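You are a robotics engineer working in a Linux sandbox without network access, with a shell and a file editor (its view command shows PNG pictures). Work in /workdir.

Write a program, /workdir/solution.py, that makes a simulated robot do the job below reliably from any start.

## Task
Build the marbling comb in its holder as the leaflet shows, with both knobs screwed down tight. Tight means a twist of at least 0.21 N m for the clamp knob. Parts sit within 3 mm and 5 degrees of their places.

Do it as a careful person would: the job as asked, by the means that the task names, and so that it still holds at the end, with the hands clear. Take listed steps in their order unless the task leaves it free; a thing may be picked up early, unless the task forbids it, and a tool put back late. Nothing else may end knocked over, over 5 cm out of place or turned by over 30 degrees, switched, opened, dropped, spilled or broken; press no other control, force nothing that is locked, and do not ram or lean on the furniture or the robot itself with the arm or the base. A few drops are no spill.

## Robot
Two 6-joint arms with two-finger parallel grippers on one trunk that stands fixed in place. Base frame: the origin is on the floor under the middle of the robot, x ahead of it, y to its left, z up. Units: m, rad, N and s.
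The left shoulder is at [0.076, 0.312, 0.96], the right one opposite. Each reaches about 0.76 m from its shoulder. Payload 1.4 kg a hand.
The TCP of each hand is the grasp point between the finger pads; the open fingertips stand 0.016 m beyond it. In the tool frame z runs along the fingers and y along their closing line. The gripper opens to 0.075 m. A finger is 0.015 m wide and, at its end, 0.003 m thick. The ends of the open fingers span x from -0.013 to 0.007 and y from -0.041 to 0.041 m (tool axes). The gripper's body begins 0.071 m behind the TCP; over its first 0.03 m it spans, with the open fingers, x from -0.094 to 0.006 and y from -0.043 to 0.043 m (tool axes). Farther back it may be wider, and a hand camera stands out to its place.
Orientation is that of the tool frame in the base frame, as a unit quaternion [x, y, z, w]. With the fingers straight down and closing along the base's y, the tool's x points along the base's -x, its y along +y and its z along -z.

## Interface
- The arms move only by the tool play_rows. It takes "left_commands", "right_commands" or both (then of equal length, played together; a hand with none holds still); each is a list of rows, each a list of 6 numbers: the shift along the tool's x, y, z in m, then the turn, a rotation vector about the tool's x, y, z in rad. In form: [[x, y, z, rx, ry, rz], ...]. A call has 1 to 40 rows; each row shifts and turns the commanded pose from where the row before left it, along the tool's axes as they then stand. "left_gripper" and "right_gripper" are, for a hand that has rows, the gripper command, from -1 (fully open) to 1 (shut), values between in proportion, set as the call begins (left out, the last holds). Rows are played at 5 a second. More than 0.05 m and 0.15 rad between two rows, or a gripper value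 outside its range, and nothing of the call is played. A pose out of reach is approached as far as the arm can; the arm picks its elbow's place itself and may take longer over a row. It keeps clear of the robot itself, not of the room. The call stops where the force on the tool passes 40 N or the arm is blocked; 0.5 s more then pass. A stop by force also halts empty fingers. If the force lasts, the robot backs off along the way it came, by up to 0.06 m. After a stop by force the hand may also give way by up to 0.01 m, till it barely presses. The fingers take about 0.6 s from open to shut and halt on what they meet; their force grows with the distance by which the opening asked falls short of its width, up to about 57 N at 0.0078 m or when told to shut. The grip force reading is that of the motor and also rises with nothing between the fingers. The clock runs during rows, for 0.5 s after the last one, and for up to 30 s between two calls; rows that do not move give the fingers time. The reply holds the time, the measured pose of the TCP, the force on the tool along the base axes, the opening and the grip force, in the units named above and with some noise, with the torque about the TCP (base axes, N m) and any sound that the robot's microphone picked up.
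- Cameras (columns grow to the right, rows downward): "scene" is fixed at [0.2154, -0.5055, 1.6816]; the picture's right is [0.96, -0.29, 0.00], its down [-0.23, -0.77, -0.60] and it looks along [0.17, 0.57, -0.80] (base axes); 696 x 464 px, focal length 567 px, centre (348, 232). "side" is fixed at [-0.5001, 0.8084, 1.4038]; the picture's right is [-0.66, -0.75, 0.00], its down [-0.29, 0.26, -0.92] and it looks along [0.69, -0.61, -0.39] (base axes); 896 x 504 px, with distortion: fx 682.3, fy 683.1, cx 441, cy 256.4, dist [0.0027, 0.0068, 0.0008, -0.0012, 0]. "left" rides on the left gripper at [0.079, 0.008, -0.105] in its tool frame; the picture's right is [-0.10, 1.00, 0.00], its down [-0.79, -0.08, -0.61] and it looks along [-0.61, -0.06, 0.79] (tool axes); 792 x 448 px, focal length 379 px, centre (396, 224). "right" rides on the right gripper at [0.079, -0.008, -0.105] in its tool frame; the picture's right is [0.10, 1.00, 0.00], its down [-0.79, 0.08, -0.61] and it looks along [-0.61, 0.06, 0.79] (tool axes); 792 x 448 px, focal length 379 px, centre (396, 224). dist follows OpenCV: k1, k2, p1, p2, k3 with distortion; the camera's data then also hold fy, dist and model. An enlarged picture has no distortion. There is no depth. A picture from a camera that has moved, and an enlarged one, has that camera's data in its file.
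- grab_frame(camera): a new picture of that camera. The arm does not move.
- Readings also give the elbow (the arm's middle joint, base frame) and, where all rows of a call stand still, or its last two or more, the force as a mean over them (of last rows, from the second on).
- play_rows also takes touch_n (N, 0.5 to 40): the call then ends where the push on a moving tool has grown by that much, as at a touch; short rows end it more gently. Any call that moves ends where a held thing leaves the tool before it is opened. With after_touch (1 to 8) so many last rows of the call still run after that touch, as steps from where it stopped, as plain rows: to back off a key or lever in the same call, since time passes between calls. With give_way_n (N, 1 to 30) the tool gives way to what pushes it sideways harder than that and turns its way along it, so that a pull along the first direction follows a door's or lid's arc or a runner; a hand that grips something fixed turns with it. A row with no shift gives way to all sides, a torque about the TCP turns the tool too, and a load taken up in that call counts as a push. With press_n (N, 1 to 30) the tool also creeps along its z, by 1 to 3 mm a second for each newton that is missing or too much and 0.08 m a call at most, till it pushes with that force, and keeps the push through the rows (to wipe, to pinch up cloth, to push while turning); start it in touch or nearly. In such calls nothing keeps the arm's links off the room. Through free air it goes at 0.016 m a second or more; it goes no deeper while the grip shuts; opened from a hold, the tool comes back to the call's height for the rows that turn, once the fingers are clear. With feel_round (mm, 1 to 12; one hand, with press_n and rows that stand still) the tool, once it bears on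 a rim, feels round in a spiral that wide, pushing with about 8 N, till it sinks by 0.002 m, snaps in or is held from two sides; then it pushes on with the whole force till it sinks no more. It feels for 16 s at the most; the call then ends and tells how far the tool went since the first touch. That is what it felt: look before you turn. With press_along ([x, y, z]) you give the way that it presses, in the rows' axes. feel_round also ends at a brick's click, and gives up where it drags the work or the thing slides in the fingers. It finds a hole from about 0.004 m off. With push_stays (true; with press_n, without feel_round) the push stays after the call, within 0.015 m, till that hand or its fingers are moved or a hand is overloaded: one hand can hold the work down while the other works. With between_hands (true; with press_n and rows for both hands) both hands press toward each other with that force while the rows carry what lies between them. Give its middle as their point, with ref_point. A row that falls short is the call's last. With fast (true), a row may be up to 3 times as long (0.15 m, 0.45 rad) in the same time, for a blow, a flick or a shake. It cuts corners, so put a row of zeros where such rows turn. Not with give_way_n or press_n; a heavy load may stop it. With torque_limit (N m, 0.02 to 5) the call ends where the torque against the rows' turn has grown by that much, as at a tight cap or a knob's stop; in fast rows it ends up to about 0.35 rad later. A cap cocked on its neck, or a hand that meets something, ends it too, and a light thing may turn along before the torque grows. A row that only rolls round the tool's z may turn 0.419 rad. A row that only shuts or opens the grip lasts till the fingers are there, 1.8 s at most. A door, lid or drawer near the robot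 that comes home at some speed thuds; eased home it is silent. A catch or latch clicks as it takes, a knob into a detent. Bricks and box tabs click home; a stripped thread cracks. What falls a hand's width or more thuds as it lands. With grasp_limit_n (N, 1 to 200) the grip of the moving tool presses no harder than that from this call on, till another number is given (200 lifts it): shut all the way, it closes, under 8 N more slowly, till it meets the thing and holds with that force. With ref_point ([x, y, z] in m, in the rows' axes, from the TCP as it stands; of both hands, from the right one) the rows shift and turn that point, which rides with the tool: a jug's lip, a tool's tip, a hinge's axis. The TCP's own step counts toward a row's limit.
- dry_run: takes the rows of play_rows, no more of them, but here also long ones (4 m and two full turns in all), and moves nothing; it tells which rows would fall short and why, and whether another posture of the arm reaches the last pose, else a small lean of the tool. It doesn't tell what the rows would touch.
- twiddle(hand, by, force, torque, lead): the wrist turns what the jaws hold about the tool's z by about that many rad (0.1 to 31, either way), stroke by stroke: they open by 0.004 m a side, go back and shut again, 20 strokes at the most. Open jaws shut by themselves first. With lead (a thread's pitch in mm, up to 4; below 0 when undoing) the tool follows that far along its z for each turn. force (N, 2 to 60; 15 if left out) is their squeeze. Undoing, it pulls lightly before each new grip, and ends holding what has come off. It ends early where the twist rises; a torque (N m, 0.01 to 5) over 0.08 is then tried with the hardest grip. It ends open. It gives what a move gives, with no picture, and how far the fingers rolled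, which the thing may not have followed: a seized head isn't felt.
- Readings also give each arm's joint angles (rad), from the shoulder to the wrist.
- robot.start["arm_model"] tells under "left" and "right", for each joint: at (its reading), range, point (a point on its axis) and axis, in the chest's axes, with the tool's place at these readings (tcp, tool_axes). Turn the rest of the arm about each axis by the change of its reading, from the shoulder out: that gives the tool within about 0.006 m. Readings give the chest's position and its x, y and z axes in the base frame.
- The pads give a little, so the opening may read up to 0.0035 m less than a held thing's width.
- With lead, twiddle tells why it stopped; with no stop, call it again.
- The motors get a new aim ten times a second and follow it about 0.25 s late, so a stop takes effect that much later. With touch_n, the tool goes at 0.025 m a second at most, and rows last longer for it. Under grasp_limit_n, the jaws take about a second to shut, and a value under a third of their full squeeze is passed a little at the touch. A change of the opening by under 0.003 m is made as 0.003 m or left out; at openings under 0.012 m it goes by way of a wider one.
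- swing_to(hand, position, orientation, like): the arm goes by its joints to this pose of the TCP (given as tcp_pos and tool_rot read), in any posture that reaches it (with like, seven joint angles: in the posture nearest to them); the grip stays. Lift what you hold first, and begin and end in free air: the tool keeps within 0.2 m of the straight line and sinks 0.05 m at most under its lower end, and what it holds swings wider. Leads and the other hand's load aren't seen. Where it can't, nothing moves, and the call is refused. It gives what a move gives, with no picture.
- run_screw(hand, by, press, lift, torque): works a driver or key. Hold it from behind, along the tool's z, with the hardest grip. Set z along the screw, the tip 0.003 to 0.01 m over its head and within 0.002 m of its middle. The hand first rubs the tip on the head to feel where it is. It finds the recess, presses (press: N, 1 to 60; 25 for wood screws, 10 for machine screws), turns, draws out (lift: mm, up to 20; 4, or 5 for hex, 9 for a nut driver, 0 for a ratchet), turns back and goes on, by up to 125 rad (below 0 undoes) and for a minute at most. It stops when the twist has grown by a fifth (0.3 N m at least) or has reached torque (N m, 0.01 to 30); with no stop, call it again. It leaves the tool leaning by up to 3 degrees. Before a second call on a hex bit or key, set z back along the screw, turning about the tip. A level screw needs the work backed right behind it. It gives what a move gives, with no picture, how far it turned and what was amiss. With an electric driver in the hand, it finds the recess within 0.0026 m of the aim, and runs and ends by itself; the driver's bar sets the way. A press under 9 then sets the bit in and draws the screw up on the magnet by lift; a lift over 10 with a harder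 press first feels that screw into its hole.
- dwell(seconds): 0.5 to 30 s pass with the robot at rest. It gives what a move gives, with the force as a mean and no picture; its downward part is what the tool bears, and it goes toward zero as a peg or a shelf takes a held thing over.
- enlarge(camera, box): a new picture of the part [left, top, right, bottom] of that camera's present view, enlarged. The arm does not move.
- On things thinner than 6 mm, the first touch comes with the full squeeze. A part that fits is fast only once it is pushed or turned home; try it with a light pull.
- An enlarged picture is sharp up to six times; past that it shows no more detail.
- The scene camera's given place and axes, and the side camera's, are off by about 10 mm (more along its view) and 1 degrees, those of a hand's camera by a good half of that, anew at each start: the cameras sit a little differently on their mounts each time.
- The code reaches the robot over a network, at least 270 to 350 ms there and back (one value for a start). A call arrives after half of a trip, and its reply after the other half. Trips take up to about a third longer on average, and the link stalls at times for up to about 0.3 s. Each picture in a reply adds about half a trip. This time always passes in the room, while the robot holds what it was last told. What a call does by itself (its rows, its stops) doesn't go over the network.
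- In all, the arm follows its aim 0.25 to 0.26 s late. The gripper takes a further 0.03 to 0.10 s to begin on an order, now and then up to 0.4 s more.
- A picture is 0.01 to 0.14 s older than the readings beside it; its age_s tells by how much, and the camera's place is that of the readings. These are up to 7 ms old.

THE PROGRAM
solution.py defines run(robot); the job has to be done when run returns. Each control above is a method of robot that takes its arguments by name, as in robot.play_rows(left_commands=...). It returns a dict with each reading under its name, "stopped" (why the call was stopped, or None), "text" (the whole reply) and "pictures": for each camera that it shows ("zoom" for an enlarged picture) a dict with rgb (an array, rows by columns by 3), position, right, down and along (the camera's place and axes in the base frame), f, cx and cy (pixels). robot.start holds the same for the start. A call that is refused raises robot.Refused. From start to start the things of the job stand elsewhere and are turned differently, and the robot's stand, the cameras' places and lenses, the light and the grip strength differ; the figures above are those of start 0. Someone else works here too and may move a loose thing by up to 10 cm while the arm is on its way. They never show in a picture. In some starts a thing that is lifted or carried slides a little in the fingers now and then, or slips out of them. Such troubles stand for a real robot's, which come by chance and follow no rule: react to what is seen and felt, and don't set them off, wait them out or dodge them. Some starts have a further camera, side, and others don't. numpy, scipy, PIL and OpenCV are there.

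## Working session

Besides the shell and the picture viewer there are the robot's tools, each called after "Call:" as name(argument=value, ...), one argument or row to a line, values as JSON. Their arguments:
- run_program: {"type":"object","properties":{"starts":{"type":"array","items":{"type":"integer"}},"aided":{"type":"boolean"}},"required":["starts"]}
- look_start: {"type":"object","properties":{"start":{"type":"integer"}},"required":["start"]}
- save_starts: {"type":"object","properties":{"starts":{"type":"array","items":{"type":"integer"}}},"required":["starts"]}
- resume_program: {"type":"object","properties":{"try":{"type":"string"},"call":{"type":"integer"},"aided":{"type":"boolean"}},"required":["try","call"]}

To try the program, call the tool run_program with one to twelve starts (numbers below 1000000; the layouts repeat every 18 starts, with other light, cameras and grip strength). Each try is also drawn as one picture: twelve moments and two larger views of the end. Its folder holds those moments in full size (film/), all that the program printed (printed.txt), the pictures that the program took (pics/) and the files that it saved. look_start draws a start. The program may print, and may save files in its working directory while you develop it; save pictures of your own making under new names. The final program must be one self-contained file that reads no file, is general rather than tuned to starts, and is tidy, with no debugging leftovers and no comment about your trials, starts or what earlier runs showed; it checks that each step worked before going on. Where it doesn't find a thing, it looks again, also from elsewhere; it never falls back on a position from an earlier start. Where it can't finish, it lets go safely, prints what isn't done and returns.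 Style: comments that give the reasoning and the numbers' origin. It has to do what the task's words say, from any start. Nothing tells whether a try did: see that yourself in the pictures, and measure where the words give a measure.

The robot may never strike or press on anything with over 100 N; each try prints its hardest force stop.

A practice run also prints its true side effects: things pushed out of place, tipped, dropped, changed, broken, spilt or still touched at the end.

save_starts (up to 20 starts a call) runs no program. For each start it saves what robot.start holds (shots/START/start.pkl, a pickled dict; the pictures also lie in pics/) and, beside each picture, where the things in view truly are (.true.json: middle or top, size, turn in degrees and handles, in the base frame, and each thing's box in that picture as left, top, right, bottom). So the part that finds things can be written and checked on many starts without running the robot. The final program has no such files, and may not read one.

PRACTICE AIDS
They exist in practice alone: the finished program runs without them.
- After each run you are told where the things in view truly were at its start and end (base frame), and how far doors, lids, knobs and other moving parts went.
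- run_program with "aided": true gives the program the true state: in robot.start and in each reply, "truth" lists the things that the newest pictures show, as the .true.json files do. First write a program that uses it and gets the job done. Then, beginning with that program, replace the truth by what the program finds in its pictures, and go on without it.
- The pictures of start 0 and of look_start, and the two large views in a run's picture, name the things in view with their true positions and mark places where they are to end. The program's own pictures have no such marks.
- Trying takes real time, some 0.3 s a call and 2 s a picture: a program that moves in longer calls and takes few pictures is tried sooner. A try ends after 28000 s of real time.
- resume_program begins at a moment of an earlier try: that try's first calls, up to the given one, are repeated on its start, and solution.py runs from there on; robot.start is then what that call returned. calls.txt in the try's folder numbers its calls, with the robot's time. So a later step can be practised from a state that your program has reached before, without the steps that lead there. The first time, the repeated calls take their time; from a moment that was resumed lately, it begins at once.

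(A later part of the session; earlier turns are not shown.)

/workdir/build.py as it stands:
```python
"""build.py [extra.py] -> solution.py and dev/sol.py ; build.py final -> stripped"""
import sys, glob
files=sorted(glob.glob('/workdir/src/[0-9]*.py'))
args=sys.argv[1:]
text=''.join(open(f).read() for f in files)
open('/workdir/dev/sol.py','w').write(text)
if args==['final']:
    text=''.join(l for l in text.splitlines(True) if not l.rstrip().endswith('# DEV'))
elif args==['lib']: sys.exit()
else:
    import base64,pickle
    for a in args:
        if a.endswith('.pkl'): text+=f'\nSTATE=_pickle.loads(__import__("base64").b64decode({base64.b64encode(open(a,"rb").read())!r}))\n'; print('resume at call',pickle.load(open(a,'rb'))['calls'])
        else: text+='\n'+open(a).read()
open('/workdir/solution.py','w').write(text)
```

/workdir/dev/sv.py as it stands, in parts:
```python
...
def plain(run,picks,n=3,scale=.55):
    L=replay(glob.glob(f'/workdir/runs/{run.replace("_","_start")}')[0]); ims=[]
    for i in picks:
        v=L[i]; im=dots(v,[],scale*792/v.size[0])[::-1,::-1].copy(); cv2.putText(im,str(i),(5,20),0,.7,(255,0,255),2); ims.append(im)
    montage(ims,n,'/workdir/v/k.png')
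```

```bash
cd /workdir; for s in 97 101 91 93 98 100 102 105 106 122; do echo "== $s"; awk '/^STEP 16/{f=1} f' runs/024_start$s/log.txt | grep -B4 -A3 "^deep" | head -9| cut -c1-200; done
```

```text
== 97
on 0 [[0.2, -0.2, -6.8], [-0.3, -0.2, -7.0]] [-0.5 -0.3  0.2]
play left 472.1 12 [0.2818 0.4307 0.9792] [-1.7 -0.8  0.8] [ 0.1  0.  -0.1] [1.  0.8 0.8] [ 0.    0.   -0.03] 0.0 21.0 
play right 473.8 4 [ 0.5593 -0.0047  0.8597] [-0.3  0.  -4.3] [-0.5  0.3  0.1] [-0.1 -0.6  1.1] [ 0.    0.   -0.05] 0.0396 44.3 
play right 479.6 25 [ 0.5595 -0.004   0.8561] [-0.6 -0.8 -0.8] [ 0.  -0.1 -0.1] [-1.1 -1.1  0.1] [0.01 0.02 0.07] 0.0396 43.8 
deep [[0.8, 0.6, -16.1], [-0.2, 0.6, -16.4]] [-1.1 -1.1  0.1]
play right 481.4 4 [ 0.5601 -0.0047  0.8623] [-1.   0.  -6.8] [-1.   0.9  0.5] [-0.81 -0.52  1.68] [0.05 0.06 0.  ] 0.0555 0.0 
play right 483.3 5 [ 0.5032 -0.0022  0.8535] [ 0.9 -0.1  0.1] [ 0.2 -0.3 -0.3] [ 0.5  0.  -0.5] [ 0.02  0.01 -0.02] 0.0559 0.0 
viewpoint left 1053 0.78
== 101
on 0 [[-0.3, -0.5, -5.1], [-0.3, -0.5, -6.5]] [-1.2  1.5  0.1]
play right 724.7 11 [ 0.2793 -0.4295  0.9805] [ 0.7 -0.5 -0.5] [ 0.2 -0.   0.1] [1.4 0.1 0.6] [-0.01  0.01 -0.01] 0.0 39.1 
play left 726.5 5 [ 0.5664 -0.0303  0.8568] [-0.  -1.  -2.2] [-1.5  0.  -0.1] [-1.4  1.   1.9] [ 0.23 -0.01  0.02] 0.0398 50.5 
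play left 732.3 25 [ 0.5663 -0.0309  0.8536] [-0.  -0.4  1. ] [-0.5 -0.1  0.2] [-1.1  1.4  0.7] [-0.02 -0.02 -0.05] 0.0398 51.2 
deep [[-0.8, 0.1, -18.7], [-0.1, 0.1, -17.9]] [-1.1  1.4  0.7]
play left 734.1 4 [ 0.5665 -0.0306  0.86  ] [-0.1 -0.9 -5.2] [0.2 0.7 0.1] [-0.45 -0.08  1.62] [0.01 0.04 0.01] 0.0554 0.1 
play left 735.9 5 [ 0.5117 -0.0349  0.8511] [-0.3 -0.7  2.9] [-1.  -0.3  0.4] [ 1.3 -1.1 -0.3] [ 0.03  0.   -0.02] 0.0558 0.1 
viewpoint right 1068 0.82
== 91
on 0 [[-0.6, 0.2, -6.3], [-0.2, 0.2, -6.1]] [-1.1 -1.9  1.3]
play left 543.3 12 [0.2802 0.4298 0.9812] [-0.2  0.2 -1.2] [-0.4  0.2 -0.6] [0.6 0.2 0.8] [0.01 0.   0.03] 0.0 26.6 
play right 545.1 5 [0.6149 0.0378 0.8575] [-1.   0.4 -4. ] [-0.1  0.3  0.1] [-2.7 -1.7  2.7] [-0.03  0.   -0.03] 0.0395 45.7 
play right 550.9 25 [0.6139 0.0384 0.8537] [ 0.  -0.2 -0.2] [ 0.3 -0.2 -0.4] [-1.4 -1.2 -0.3] [ 0.   -0.01  0.05] 0.0395 45.6 
deep [[-0.0, 0.4, -16.5], [-1.4, 0.4, -17.6]] [-1.4 -1.2 -0.3]
play right 552.7 4 [0.6141 0.0379 0.8605] [-0.2  0.4 -7. ] [-0.5  0.8  0.4] [-2.12 -1.51  1.95] [0.05 0.1  0.04] 0.0556 0.1 
play right 554.6 5 [0.5598 0.0369 0.8518] [-1.1  1.3  1.6] [ 0.6 -0.1 -0.2] [ 0.7  0.4 -0.6] [ 0.   -0.02  0.04] 0.0556 0.0 
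viewpoint left 893 0.82
== 93
on 1 [[-1.2, -1.2, -6.5], [-2.2, -1.2, -6.6]] [ 0.2 -0.2  0.7]
play left 732.5 12 [0.2809 0.4318 0.9802] [-0.9 -1.8 -0.1] [ 0.1 -0.4 -0.4] [ 0.9  0.6 -0.3] [-0.02 -0.04  0.03] 0.0 45.6 
play right 734.5 5 [0.6056 0.0026 0.8579] [-1.   0.1 -1.6] [ 1.5 -0.4 -0. ] [1.1 0.9 1.6] [-0.22 -0.03 -0.31] 0.0398 46.6 
play right 740.4 25 [0.6056 0.0036 0.8561] [-1.1 -0.9  0.2] [ 0.1 -0.2 -0.4] [-0.3  0.1  0. ] [ 0.   -0.01  0.08] 0.0398 47.5 
deep [[0.4, -0.2, -17.1], [-2.4, -0.2, -17.5]] [-0.3  0.1  0. ]
play right 742.3 4 [0.6054 0.0027 0.8622] [-0.7  0.1 -5.8] [-0.4  1.2  0.1] [-1.11 -0.52  1.17] [0.03 0.03 0.02] 0.0556 0.0 
play right 744.2 5 [0.551  0.0039 0.8544] [-1.3 -0.7  0.8] [ 0.5 -0.1 -0.3] [ 1.   0.6 -2.4] [-0.02 -0.02  0.04] 0.0556 0.1 
viewpoint left 921 0.82
== 98
on 1 [[-0.2, -0.1, -7.3], [-0.8, -0.1, -10.3]] [ 1.  -0.5  0.1]
play left 655.0 12 [0.2808 0.4269 0.9801] [-0.7  3.1 -0.1] [-0.1  0.1 -0.5] [-0.1  0.4  0.6] [-0.02  0.    0.03] 0.0007 0.1 
play right 656.7 4 [0.5707 0.0465 0.8572] [ 0.7  0.5 -1.9] [ 0.9 -0.2 -0. ] [ 1.1  2.5 -0.5] [-0.07 -0.06 -0.2 ] 0.0398 45.3 
play right 662.5 25 [0.571  0.047  0.8554] [ 0.4  0.  -0.1] [ 0.2 -0.6 -0.3] [-1.4 -0.6 -0.5] [0.01 0.   0.09] 0.0398 46.0 
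deep [[-0.2, -0.1, -15.0], [-2.3, -0.2, -19.1]] [-1.4 -0.6 -0.5]
play right 664.4 4 [0.5705 0.0461 0.8613] [ 0.8  0.8 -6.2] [-0.8  0.8  0.2] [-0.71 -0.79  1.87] [0.04 0.04 0.01] 0.0554 0.2 
play right 666.2 5 [0.5161 0.0438 0.8576] [ 0.3  1.3 -1.7] [ 0.2  0.  -0. ] [ 1.1  1.2 -0.9] [ 0.03 -0.01  0.04] 0.0558 0.0 
viewpoint left 1127 0.82
== 100
on 0 [[-0.1, 0.1, -8.4], [-1.3, 0.1, -8.3]] [-1.6 -1.6 -0.2]
play left 586.0 15 [0.2796 0.4307 0.979 ] [ 0.3 -0.6  1. ] [ 0.  -0.  -0.4] [1.1 0.  0.9] [0.01 0.01 0.02] 0.0 39.5 
play right 588.0 6 [ 0.6685 -0.1094  0.8569] [ 0.1 -0.5 -2.3] [1.1 0.1 0.1] [-2.8 -1.   1.7] [-0.18  0.08  0.08] 0.0396 51.4 
play right 593.9 25 [ 0.668  -0.1095  0.8563] [ 0.6 -0.4 -1.8] [ 0.   0.3 -0.3] [-1.9 -2.2  1.5] [0.04 0.12 0.16] 0.0396 50.8 
deep [[0.0, 0.6, -15.2], [-2.8, 0.6, -15.1]] [-1.9 -2.2  1.5]
play right 595.7 4 [ 0.6686 -0.1103  0.8634] [ 0.2  0.5 -8.8] [-0.8  1.8  0.2] [-0.88 -0.48  2.23] [0.14 0.13 0.05] 0.0554 0.1 
play right 597.5 5 [ 0.6144 -0.1081  0.8507] [-0.8 -0.4  1.9] [ 0.5 -0.3 -0.1] [ 1.2  1.3 -1.2] [-0.03  0.01  0.02] 0.0558 0.1 
viewpoint right 760 0.73
== 102
on 1 [[-0.7, -0.7, -9.4], [-2.8, -0.7, -9.1]] [ 0.  -0.8  0. ]
play left 547.8 15 [0.2807 0.4301 0.9809] [-0.6 -0.2 -0.9] [-0.1 -0.  -0.3] [-0.3 -0.6  0.6] [0.02 0.   0.  ] 0.0 38.2 
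play right 549.7 5 [ 0.6674 -0.1314  0.8554] [ 0.8 -0.5 -1.5] [-0.1 -0.1 -0.1] [-0.7 -0.8  0.4] [0.07 0.03 0.04] 0.0396 49.1 
play right 555.5 25 [ 0.6679 -0.1314  0.8552] [ 0.3 -0.5 -1.3] [ 0.1 -0.1  0.1] [-1.7 -1.1  1.1] [0.08 0.07 0.12] 0.0396 49.5 
deep [[-1.2, -0.2, -15.7], [-3.0, -0.2, -15.7]] [-1.7 -1.1  1.1]
play right 557.5 4 [ 0.6678 -0.1316  0.8624] [ 0.8 -0.1 -8.4] [-0.5  1.5  0.2] [-1.42 -0.89  2.35] [-0.06  0.05  0.03] 0.0554 0.1 
play right 559.4 5 [ 0.6137 -0.1277  0.8493] [-0.3 -0.4  1.8] [ 0.5 -0.4 -0. ] [ 0.5  1.8 -0.6] [-0.02  0.   -0.01] 0.0558 0.0 
viewpoint right 834 0.77
== 105
on 1 [[-0.3, -0.4, -6.3], [-1.1, -0.4, -6.6]] [-0.2  0.1 -0.6]
play left 393.8 14 [0.2785 0.4311 0.9794] [ 1.5 -1.1  0.6] [-0.1  0.1 -0.3] [ 0.8  0.  -0.1] [-0.03  0.01  0.01] 0.0 41.6 
play right 395.9 6 [ 0.6075 -0.0496  0.853 ] [-0.7 -1.4  0.8] [ 0.4 -0.5  0. ] [-0.8 -1.7  0.3] [0.   0.05 0.01] 0.0397 53.9 
play right 401.8 25 [ 0.6066 -0.0498  0.8529] [ 0.2 -1.2  0.9] [ 0.3 -0.5 -0.3] [-0.7 -2.3  0.3] [0.01 0.04 0.04] 0.0397 53.9 
deep [[-0.3, 0.7, -17.3], [-2.4, 0.7, -18.9]] [-0.7 -2.3  0.3]
play right 403.8 4 [ 0.6068 -0.0497  0.8593] [ 0.1 -1.2 -5.6] [-0.3  0.8 -0.2] [-0.47 -0.34  0.7 ] [ 0.07 -0.03  0.01] 0.0556 0.0 
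play right 405.8 5 [ 0.5529 -0.0512  0.8524] [-1.1 -0.8  1.1] [ 0.4 -0.3 -0.4] [ 0.3  0.5 -0.9] [0.   0.   0.01] 0.0556 0.0 
viewpoint right 892 0.82
== 106
on 1 [[1.9, 0.6, -6.6], [1.1, 0.6, -6.0]] [-0.7  0.8  0. ]
play right 726.4 13 [ 0.2779 -0.4312  0.981 ] [ 2.1  1.3 -1. ] [ 0.4 -0.2  0.1] [1.6 0.  0.3] [-0.01  0.01 -0.06] 0.0 39.1 
play left 728.2 5 [0.6124 0.0408 0.8557] [-0.9  1.1 -2.8] [-1.   0.  -0.1] [-4.   1.2  1. ] [ 0.19  0.08 -0.21] 0.0396 50.2 
play left 734.1 25 [0.6118 0.0418 0.8522] [-0.1  0.1  0.8] [-0.4 -0.5  0.1] [-0.2  0.1  1.3] [-0.08  0.04 -0.02] 0.0396 50.1 
deep [[1.7, 0.6, -19.3], [1.1, 0.6, -16.9]] [-0.2  0.1  1.3]
play left 735.9 4 [0.6112 0.042  0.8579] [ 0.3 -0.  -5.1] [ 0.4  1.1 -0.1] [-0.96  0.51  1.13] [-0.06  0.05 -0.03] 0.0555 0.1 
play left 737.8 5 [0.5567 0.043  0.8546] [ 0.   1.6 -0.3] [-0.4 -0.4  0.2] [0.8 0.4 0.1] [ 0.03  0.   -0.03] 0.0556 0.2 
viewpoint left 844 0.74
== 122
on 1 [[-1.1, -0.9, -7.8], [-1.8, -0.9, -9.7]] [0.  0.1 0.2]
play left 1196.0 15 [0.2803 0.4299 0.9804] [-0.2  0.1 -0.4] [-0.1 -0.  -0.4] [0.5 0.6 0.7] [-0.01  0.    0.  ] 0.0 41.6 
play right 1197.8 5 [ 0.6101 -0.086   0.8528] [ 0.  -1.   1.6] [-0.2 -0.8 -0.2] [1.4 1.2 0.3] [0.1  0.06 0.03] 0.0396 53.1 
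play right 1203.7 25 [ 0.6101 -0.0859  0.8528] [ 0.  -1.1  1.6] [ 0.  -0.8 -0.2] [-1.5 -0.6  0. ] [0.02 0.03 0.04] 0.0396 53.2 
deep [[-0.9, 0.2, -17.7], [-2.7, 0.2, -19.7]] [-1.5 -0.6  0. ]
play right 1205.5 4 [ 0.6103 -0.0858  0.8596] [-0.2 -1.2 -5.4] [-0.5  0.5 -0.2] [-0.76 -0.03  1.04] [0.06 0.05 0.01] 0.0554 0.1 
play right 1207.3 5 [ 0.5552 -0.0904  0.8543] [ 0.2 -1.3  1.4] [ 0.3 -0.5 -0.4] [1.2 0.4 0.1] [0.01 0.01 0.02] 0.0556 0.1 
viewpoint right 846 0.82
```

```bash
cd /workdir; for s in 97 101; do echo "== $s"; awk '/^STEP 16/{f=1} f' runs/024_start$s/log.txt | grep -B42 -A12 "^deep" | grep -v "^look\|^settle" | cut -c1-190; done
```

```text
== 97
play right 436.3 3 [0.3639 0.1618 0.9392] [1.4 0.9 3. ] [ 1.  -0.4  0.6] [-1.73  1.13 -2.76] [-0.03 -0.11  0.01] 0.0681 0.1 
play right 438.5 3 [0.366  0.1624 0.9441] [-0.6  0.5 -1.8] [-0.6  0.1  0.7] [-0.87 -0.74  0.09] [0.05 0.   0.05] 0.04 44.3 
took clamp bar 40.0 40.0
play left 440.1 3 [0.3683 0.2322 0.9536] [-4.1 -3.  -1.5] [-0.2  1.1 -0. ] [1.39 0.61 0.01] [-0.03  0.    0.04] 0.0337 0.0 
play left 441.6 3 [0.3638 0.2306 1.0044] [-0.5 -1.7 -2.2] [-0.3  0.3 -0. ] [-2.7  1.  -0.9] [-0.02 -0.04  0.03] 0.0337 0.0 
play left 449.2 33 [0.2792 0.4309 0.9797] [ 0.9 -1.   0.3] [ 0.1 -0.2  0.2] [0.9 0.  0.5] [0.   0.01 0.05] 0.0337 0.1 
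play right 452.6 13 [ 0.5664 -0.0085  0.8837] [-1.7  1.   1.3] [ 1.3 -1.2  0.2] [ 0.1  -0.5   0.06] [-0.05  0.   -0.01] 0.04 44.5 
viewpoint left 347 0.42
play left 456.7 13 [0.4577 0.0792 1.0073] [ 2.8 -1.6  2.1] [ 0.2 -0.2  0.2] [-0.49 -0.08  0.26] [-0.04 -0.01  0.01] 0.0 21.1 
view 65
view 66
in hand 0.98 238 [ 4.4 -0.4 -2.  -0.1  0.2  0.4]
bar 0.81 115 [-0.4  1.5 -0. ] [-0.5 -0.3 -0.2] 0.88 59 [-0.2  0.2  0.2]
play right 460.0 3 [ 0.5598 -0.003   0.8742] [-2.5 -1.2  2.3] [ 1.1 -1.3 -0.3] [-1.17 -1.24  0.19] [-0.06  0.04  0.  ] 0.0396 44.9 
play right 461.4 3 [ 0.5581 -0.0055  0.8751] [-1.3 -0.3  2.7] [ 1.  -1.  -0.1] [-0.2   0.09  0.08] [-0.04  0.05  0.02] 0.0396 44.4 
play right 462.9 3 [ 0.5592 -0.0054  0.8738] [-1.2  0.2  4.4] [ 1.  -1.2  0.1] [-0.39 -0.25 -0.31] [-0.06  0.    0.03] 0.0396 44.8 
play right 464.3 3 [ 0.5592 -0.0046  0.8764] [-1.1  0.2  3.4] [ 1.1 -0.9 -0.1] [-0.37 -0.54 -0.38] [-0.05  0.    0.01] 0.0396 44.4 
view 67
view 68
in hand 0.96 238 [ 0.2  0.1 -0.1 -0.1 -0.1 -0.1]
off [[0.4, 0.2, 4.1], [-0.2, 0.2, 3.5]]
play right 467.4 5 [ 0.559  -0.0047  0.8654] [-0.8  0.   1.6] [ 1.1 -0.8 -0.1] [-0.5 -0.3  0.2] [-0.08  0.04  0.  ] 0.0396 44.1 
view 69
view 70
in hand 0.95 234 [ 0.1 -0.4  0.3 -0.  -0.1  0.1]
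on 0 [[0.2, -0.2, -6.8], [-0.3, -0.2, -7.0]] [-0.5 -0.3  0.2]
play left 472.1 12 [0.2818 0.4307 0.9792] [-1.7 -0.8  0.8] [ 0.1  0.  -0.1] [1.  0.8 0.8] [ 0.    0.   -0.03] 0.0 21.0 
play right 473.8 4 [ 0.5593 -0.0047  0.8597] [-0.3  0.  -4.3] [-0.5  0.3  0.1] [-0.1 -0.6  1.1] [ 0.    0.   -0.05] 0.0396 44.3 
play right 479.6 25 [ 0.5595 -0.004   0.8561] [-0.6 -0.8 -0.8] [ 0.  -0.1 -0.1] [-1.1 -1.1  0.1] [0.01 0.02 0.07] 0.0396 43.8 
deep [[0.8, 0.6, -16.1], [-0.2, 0.6, -16.4]] [-1.1 -1.1  0.1]
play right 481.4 4 [ 0.5601 -0.0047  0.8623] [-1.   0.  -6.8] [-1.   0.9  0.5] [-0.81 -0.52  1.68] [0.05 0.06 0.  ] 0.0555 0.0 
play right 483.3 5 [ 0.5032 -0.0022  0.8535] [ 0.9 -0.1  0.1] [ 0.2 -0.3 -0.3] [ 0.5  0.  -0.5] [ 0.02  0.01 -0.02] 0.0559 0.0 
viewpoint left 1053 0.78
play right 489.3 23 [ 0.2818 -0.433   0.9809] [-1.8  3.  -0.9] [ 0.3  0.1 -0.1] [ 0.3  0.7 -0.7] [0.   0.01 0.01] 0.0559 0.0 
play left 493.2 15 [0.5337 0.061  0.8973] [ 2.2 -1.7 -3.1] [-0.1  0.1  0.1] [-2.04  0.39  0.1 ] [0.01 0.   0.01] 0.0 21.0 
view 71
bar 0.39 66 [ 4.3 -2.3  5.8] [ 0.3  0.1 -0.3] 0.4 60 [ 0. -0.  0.]
seated clamp bar 0.58 219 0 [-1.7 -0.5 15.  -0.2 -2.7  0.1]
TROUBLE a clamp bar is not seen on the studs persist:2481/lay:2307
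play left 496.9 3 [0.5338 0.061  0.8975] [ 2.1 -1.7 -3.3] [-0.1  0.1  0.1] [-0.33  0.15  0.03] [-0.03 -0.01  0.02] 0.01 0.1 
play left 498.8 5 [0.5369 0.0599 0.9472] [-0.7 -0.8  2. ] [-0.3 -0.1  0.1] [ 1.   0.8 -0.2] [-0.02  0.01  0.  ] 0.01 0.0 
== 101
play right 710.0 12 [ 0.478  -0.1152  1.0216] [-1.7 -0.8  0.3] [-0.3  0.1 -0. ] [-2.03 -0.33 -0.86] [ 0.02 -0.02  0.01] 0.0 39.2 
view 70
view 71
in hand 0.93 236 [ 9.   0.6 -2.7 -0.5 -0.5 -0.1]
bar 0.84 113 [-0.5  0.7  0.4] [-0.1 -0.2 -0.1] 0.95 53 [ 0.1 -0.   0.1]
play left 713.3 3 [ 0.5662 -0.0317  0.8723] [-1.3 -0.1  7.4] [-1.8 -1.4  0.2] [ 1.46 -1.04 -0.16] [0.07 0.03 0.1 ] 0.0398 50.7 
play left 714.7 3 [ 0.5661 -0.0309  0.8758] [-0.9 -0.3  6.7] [-1.6 -1.2 -0.2] [-0.37  1.13 -0.34] [ 0.08  0.02 -0.01] 0.0398 51.3 
view 72
view 73
in hand 0.94 250 [ 0.1  0.2 -0.3 -0.   0.  -0.1]
off [[0.6, 0.5, 4.1], [-0.7, 0.4, 3.2]]
view 74
view 75
in hand 0.91 242 [-0.  -0.1  0.   0.   0.   0. ]
off [[0.5, 0.4, 4.1], [-0.7, 0.4, 3.2]]
view 76
view 77
in hand 0.93 248 [-0.1 -0.   0.  -0.  -0.  -0. ]
off [[0.4, 0.3, 4.1], [-0.7, 0.3, 3.2]]
play left 720.4 5 [ 0.5663 -0.0313  0.8658] [-0.6 -0.3  4.3] [-1.3 -0.9 -0.1] [-1.2  1.5  0.1] [ 0.02 -0.02  0.01] 0.0398 51.1 
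view 78
view 79
in hand 0.89 245 [-0.2 -0.2  0.5  0.  -0.   0.1]
on 0 [[-0.3, -0.5, -5.1], [-0.3, -0.5, -6.5]] [-1.2  1.5  0.1]
play right 724.7 11 [ 0.2793 -0.4295  0.9805] [ 0.7 -0.5 -0.5] [ 0.2 -0.   0.1] [1.4 0.1 0.6] [-0.01  0.01 -0.01] 0.0 39.1 
play left 726.5 5 [ 0.5664 -0.0303  0.8568] [-0.  -1.  -2.2] [-1.5  0.  -0.1] [-1.4  1.   1.9] [ 0.23 -0.01  0.02] 0.0398 50.5 
play left 732.3 25 [ 0.5663 -0.0309  0.8536] [-0.  -0.4  1. ] [-0.5 -0.1  0.2] [-1.1  1.4  0.7] [-0.02 -0.02 -0.05] 0.0398 51.2 
deep [[-0.8, 0.1, -18.7], [-0.1, 0.1, -17.9]] [-1.1  1.4  0.7]
play left 734.1 4 [ 0.5665 -0.0306  0.86  ] [-0.1 -0.9 -5.2] [0.2 0.7 0.1] [-0.45 -0.08  1.62] [0.01 0.04 0.01] 0.0554 0.1 
play left 735.9 5 [ 0.5117 -0.0349  0.8511] [-0.3 -0.7  2.9] [-1.  -0.3  0.4] [ 1.3 -1.1 -0.3] [ 0.03  0.   -0.02] 0.0558 0.1 
viewpoint right 1068 0.82
play left 741.8 23 [0.2798 0.4298 0.9822] [ 0.2  0.3 -2.3] [-0.3 -0.   0. ] [-0.7 -0.6 -0.7] [0.03 0.   0.03] 0.0558 0.1 
play right 745.6 15 [ 0.5636 -0.0945  0.895 ] [0.7 1.2 1.1] [-0.2 -0.1 -0.1] [-0.09  0.64 -0.16] [-0.05  0.    0.  ] 0.0 39.5 
view 80
bar 0.54 148 [-3.2 -0.   3. ] [ 0.1  0.3 -0.2] 0.34 59 [ 0.1  0.  -0.1]
seated clamp bar 0.63 226 0 [-0.6  0.4 15.4  0.1 -2.4 -0.2]
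TROUBLE a clamp bar is not seen on the studs persist:2481/lay:2307
play right 749.3 3 [ 0.564  -0.0944  0.8962] [ 0.3  1.1 -0.1] [-0.1 -0.1 -0. ] [-0.27 -0.11 -0.01] [ 0.03  0.   -0.01] 0.0101 0.1 
play right 751.1 5 [ 0.5643 -0.0938  0.9495] [-0.1  0.6  1.6] [-0.1 -0.3 -0.1] [-0.7  0.5  0.1] [-0.04 -0.03  0.01] 0.0101 0.0 
```

```bash
cd /workdir; python build.py lib >/dev/null; cd dev; python -c "
from sv import *
plain('024_97',[69,70,71,72],2,.95)
"; cp ../v/k.png ../v/k1.png; python -c "
from sv import *
plain('024_101',[78,79,80,81],2,.95)
"; ls ../runs/024_start97 ../runs/024_start97/film
```

```text
../runs/024_start97:
calls.txt
film
film.png
kept.pkl
log.txt
pics
printed.txt
solution.py
state_done13.pkl
state_done14.pkl
state_done15.pkl
state_near.pkl
state_survey.pkl
views.pkl

../runs/024_start97/film:
00_0s.png
01_28s.png
02_68s.png
03_122s.png
04_172s.png
05_220s.png
06_311s.png
07_389s.png
08_546s.png
09_675s.png
10_878s.png
11_939s.png
```

View /workdir/v/k1.png

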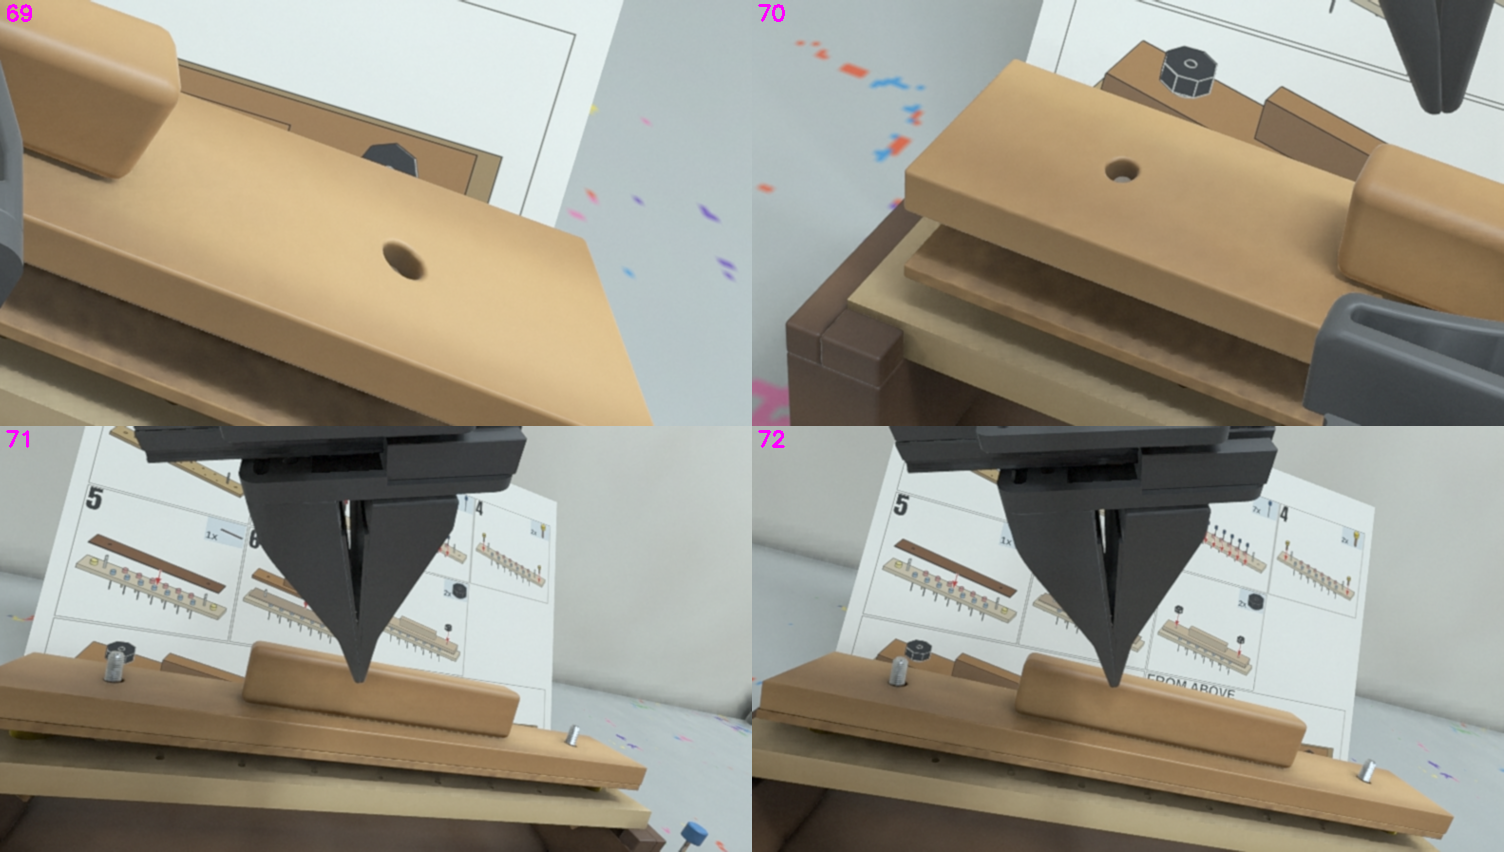

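View /workdir/v/k.png

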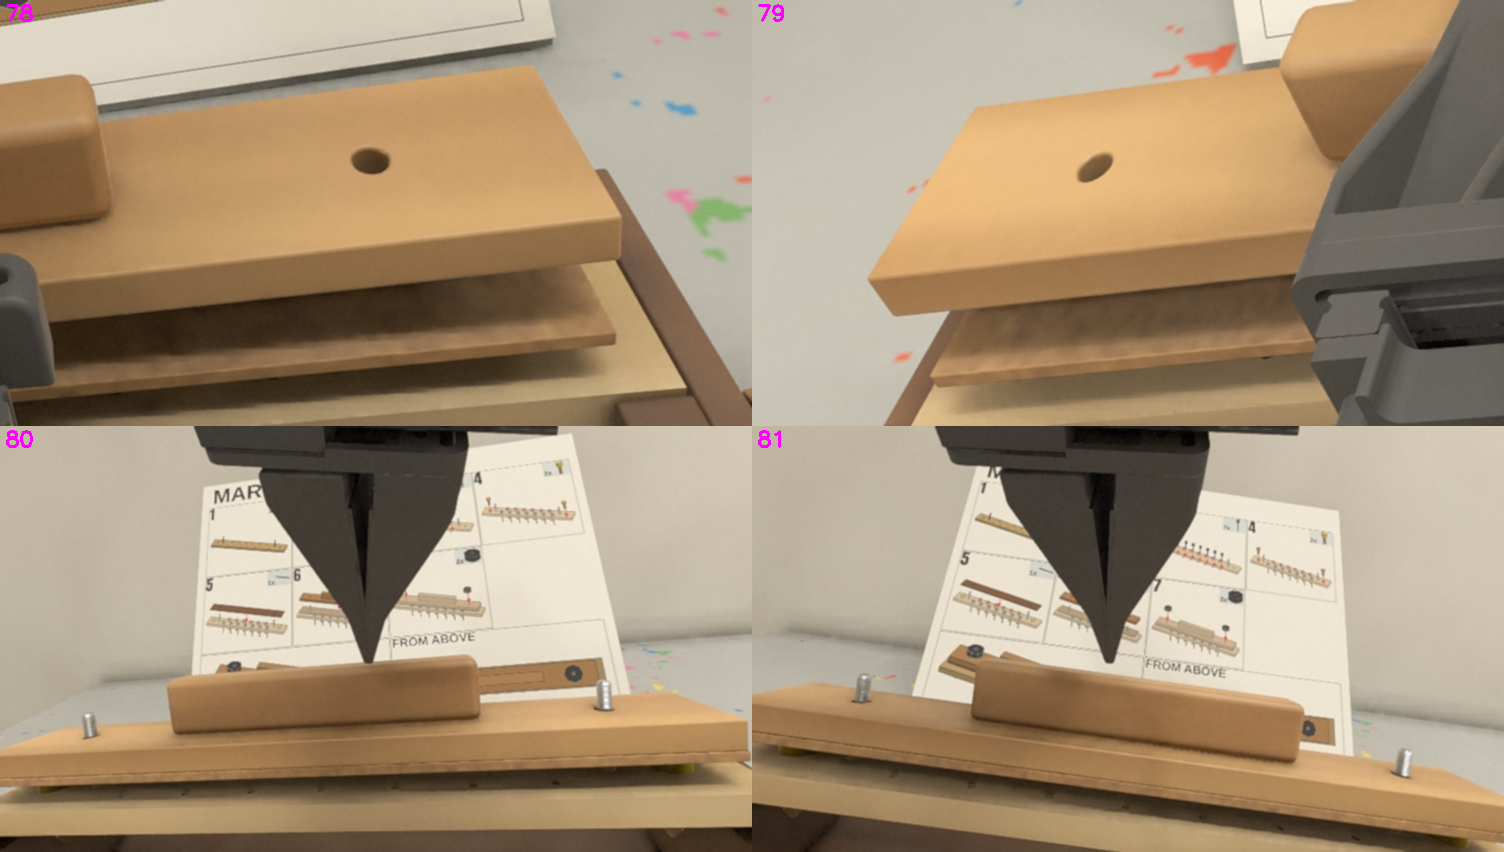

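```bash
cd /workdir; for s in 72 74 76 77 78 80 81 83 85 86 88 89; do echo "== $s"; grep -E "^seated (cork|clamp)" runs/023_start$s/log.txt | cut -c1-100 | head -8; done
```

```text
== 72
seated cork strip 0.86 204 0 [ 0.7 -0.8 16.2  0.   1.3 -0. ]
seated cork strip 1.0 274 0 [ 0.  -0.3 -0.4 -0.1  0.  -0.2]
seated clamp bar 0.43 141 0 [-1.3  0.9  0.2  5.1  1.6 -0.2]
seated clamp bar 0.87 263 0 [-0.9 -0.3 12.2 -0.3 -0.6 -0.1]
seated clamp bar 0.53 177 0 [ 0.4  0.1 10.6  2.3  3.6  0.2]
seated clamp bar 0.51 195 0 [ 0.4 -1.   9.7  3.3  4.  -0.6]
seated clamp bar 0.53 191 0 [-0.4  0.1  7.3  2.2  2.4 -0.1]
seated clamp bar 0.49 183 0 [ 0.1 -0.1 10.   3.5  4.1 -0.4]
== 74
seated cork strip 0.86 196 0 [-0.3  0.6 -0.3 -0.  -0.   0.1]
seated clamp bar 0.89 212 0 [-0.4 -1.  -0.4  0.1  0.1  0.2]
== 76
seated cork strip 0.46 99 0 [-0.4  0.2 -9.2  1.3  0.   0. ]
seated cork strip 0.46 104 0 [ 0.1 -0.1  6.7  3.8 -0.1  0.1]
seated cork strip 0.85 190 0 [-0.1  0.5 15.6  0.3  0.   0. ]
seated cork strip 0.95 226 0 [-0.2  0.2 16.  -0.1 -0.1 -0.1]
seated cork strip 0.98 253 0 [-0.2  0.6 16.  -0.   0.  -0.1]
seated cork strip 0.99 255 0 [-0.3  0.5 15.9 -0.1  0.1 -0.2]
seated cork strip 0.94 238 0 [ 0.   0.6 15.9 -0.1 -0.2 -0.1]
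seated cork strip 0.95 249 0 [-0.3  0.2 16.1  0.  -0.2  0. ]
== 77
seated cork strip 0.99 232 0 [-0.3  0.3 -0.4 -0.   0.  -0. ]
seated clamp bar 0.85 263 0 [-0.1 -0.3 13.   0.1  3.9 -0.1]
seated clamp bar 0.86 294 0 [ 0.7 -1.2 11.7  0.   3.4  0.2]
seated clamp bar 0.93 342 0 [ 2.4 -0.3 12.7  0.3  3.7 -0.3]
seated clamp bar 0.89 309 0 [ 0.8 -1.2 11.7  0.1  3.1  0.2]
seated clamp bar 0.91 312 0 [ 0.9 -1.3 11.6  0.3  3.2  0.3]
seated clamp bar 0.78 260 0 [ 1.  -1.4 11.8  0.2  3.5  0.2]
seated clamp bar 0.9 315 0 [ 0.9 -1.4 11.5  0.3  3.3  0.3]
== 78
seated cork strip 0.96 233 0 [-1.   0.9 15.4 -5.4 -4.2 -0.4]
seated cork strip 0.99 291 0 [-0.5  0.5 15.2 -5.3 -3.6 -0.1]
seated cork strip 0.99 267 0 [ 1.   0.  -0.4 -0.   0.2  0. ]
seated clamp bar 0.79 234 0 [-0.6 -0.7  7.3 -2.3 -0.3  0. ]
seated clamp bar 0.86 303 0 [-0.6 -0.7  6.3 -2.4 -1.2  0.2]
seated clamp bar 0.91 232 0 [-0.2 -0.3 -0.7 -0.2 -1.   0.1]
== 80
seated cork strip 0.82 191 0 [ 0.1 -0.4 -0.4  0.1  0.1 -0. ]
seated clamp bar 0.82 181 0 [ 0.4  0.3 -0.6 -0.   0.1  0. ]
== 81
seated cork strip 0.96 209 0 [ 0.  -0.6 -0.4  0.1 -0.   0.1]
seated clamp bar 0.74 184 0 [-0.6  0.4 -0.6  0.   0.2  0.1]
== 83
seated cork strip 1.0 203 0 [ 1.1  0.5 14.8 -0.3  0.1  0.1]
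seated cork strip 0.9 237 0 [ 0.7  0.6 15.8 -0.  -0.2  0.3]
seated cork strip 0.99 263 0 [-0.2 -0.2 -0.6 -0.1  0.  -0.1]
seated clamp bar 0.89 239 0 [-0.8 -0.8  6.9  2.5  0.2  0.1]
seated clamp bar 0.93 327 0 [-0.4 -0.   6.3  2.3 -0.5 -0. ]
seated clamp bar 0.79 240 0 [ 0.6 -0.9 -0.9  0.2 -0.5  0. ]
== 85
seated cork strip 0.9 207 0 [-0.3  0.6 -0.4  0.   0.1 -0.1]
seated clamp bar 0.85 177 0 [-0.3 -0.1 -0.4  0.2 -0.1  0.2]
== 86
seated cork strip 0.87 208 0 [ 0.8 -0.8 15.8  0.  -0.1 -0.1]
seated cork strip 0.98 266 0 [ 1.  -0.3 15.7 -0.3  0.2 -0.3]
seated cork strip 0.99 268 0 [ 0.9  0.1 -0.6 -0.1  0.1  0.1]
seated clamp bar 0.87 243 0 [-0.6 -0.1  5.3 -3.2  1.9 -0. ]
seated clamp bar 0.93 334 0 [-0.4  0.3  4.8 -3.4  1.3 -0.1]
seated clamp bar 0.92 271 0 [ 0.2  0.1 -0.9 -0.3 -0.6  0.1]
== 88
seated cork strip 0.87 194 0 [-0.4 -0.6 -0.4  0.1  0.3  0.1]
seated clamp bar 0.46 162 0 [ 0.6  0.5  4.7 -0.7  1.8  0.1]
seated clamp bar 0.88 234 0 [-1.7 -1.4  7.6  2.7 -0.3  0.3]
seated clamp bar 0.91 275 0 [-0.1 -0.7 -1.   0.3 -0.4  0.4]
== 89
seated cork strip 0.57 109 0 [-0.2  1.1  6.5  2.4  0.9 -0.1]
seated cork strip 0.45 122 0 [ 0.2 -0.4  1.8 -2.  -0.5 -0.2]
seated cork strip 0.37 100 0 [-0.5 -0.6  4.3 -2.4  0.5 -0. ]
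seated cork strip 0.39 106 0 [-1.  -0.4 11.4  3.2  2.4 -0.1]
seated cork strip 0.39 111 0 [-0.1 -0.5  0.7 -1.8  0.6  0. ]
seated cork strip 0.36 95 0 [-0.3  0.3 16.7  0.2  1.7  0.3]
```

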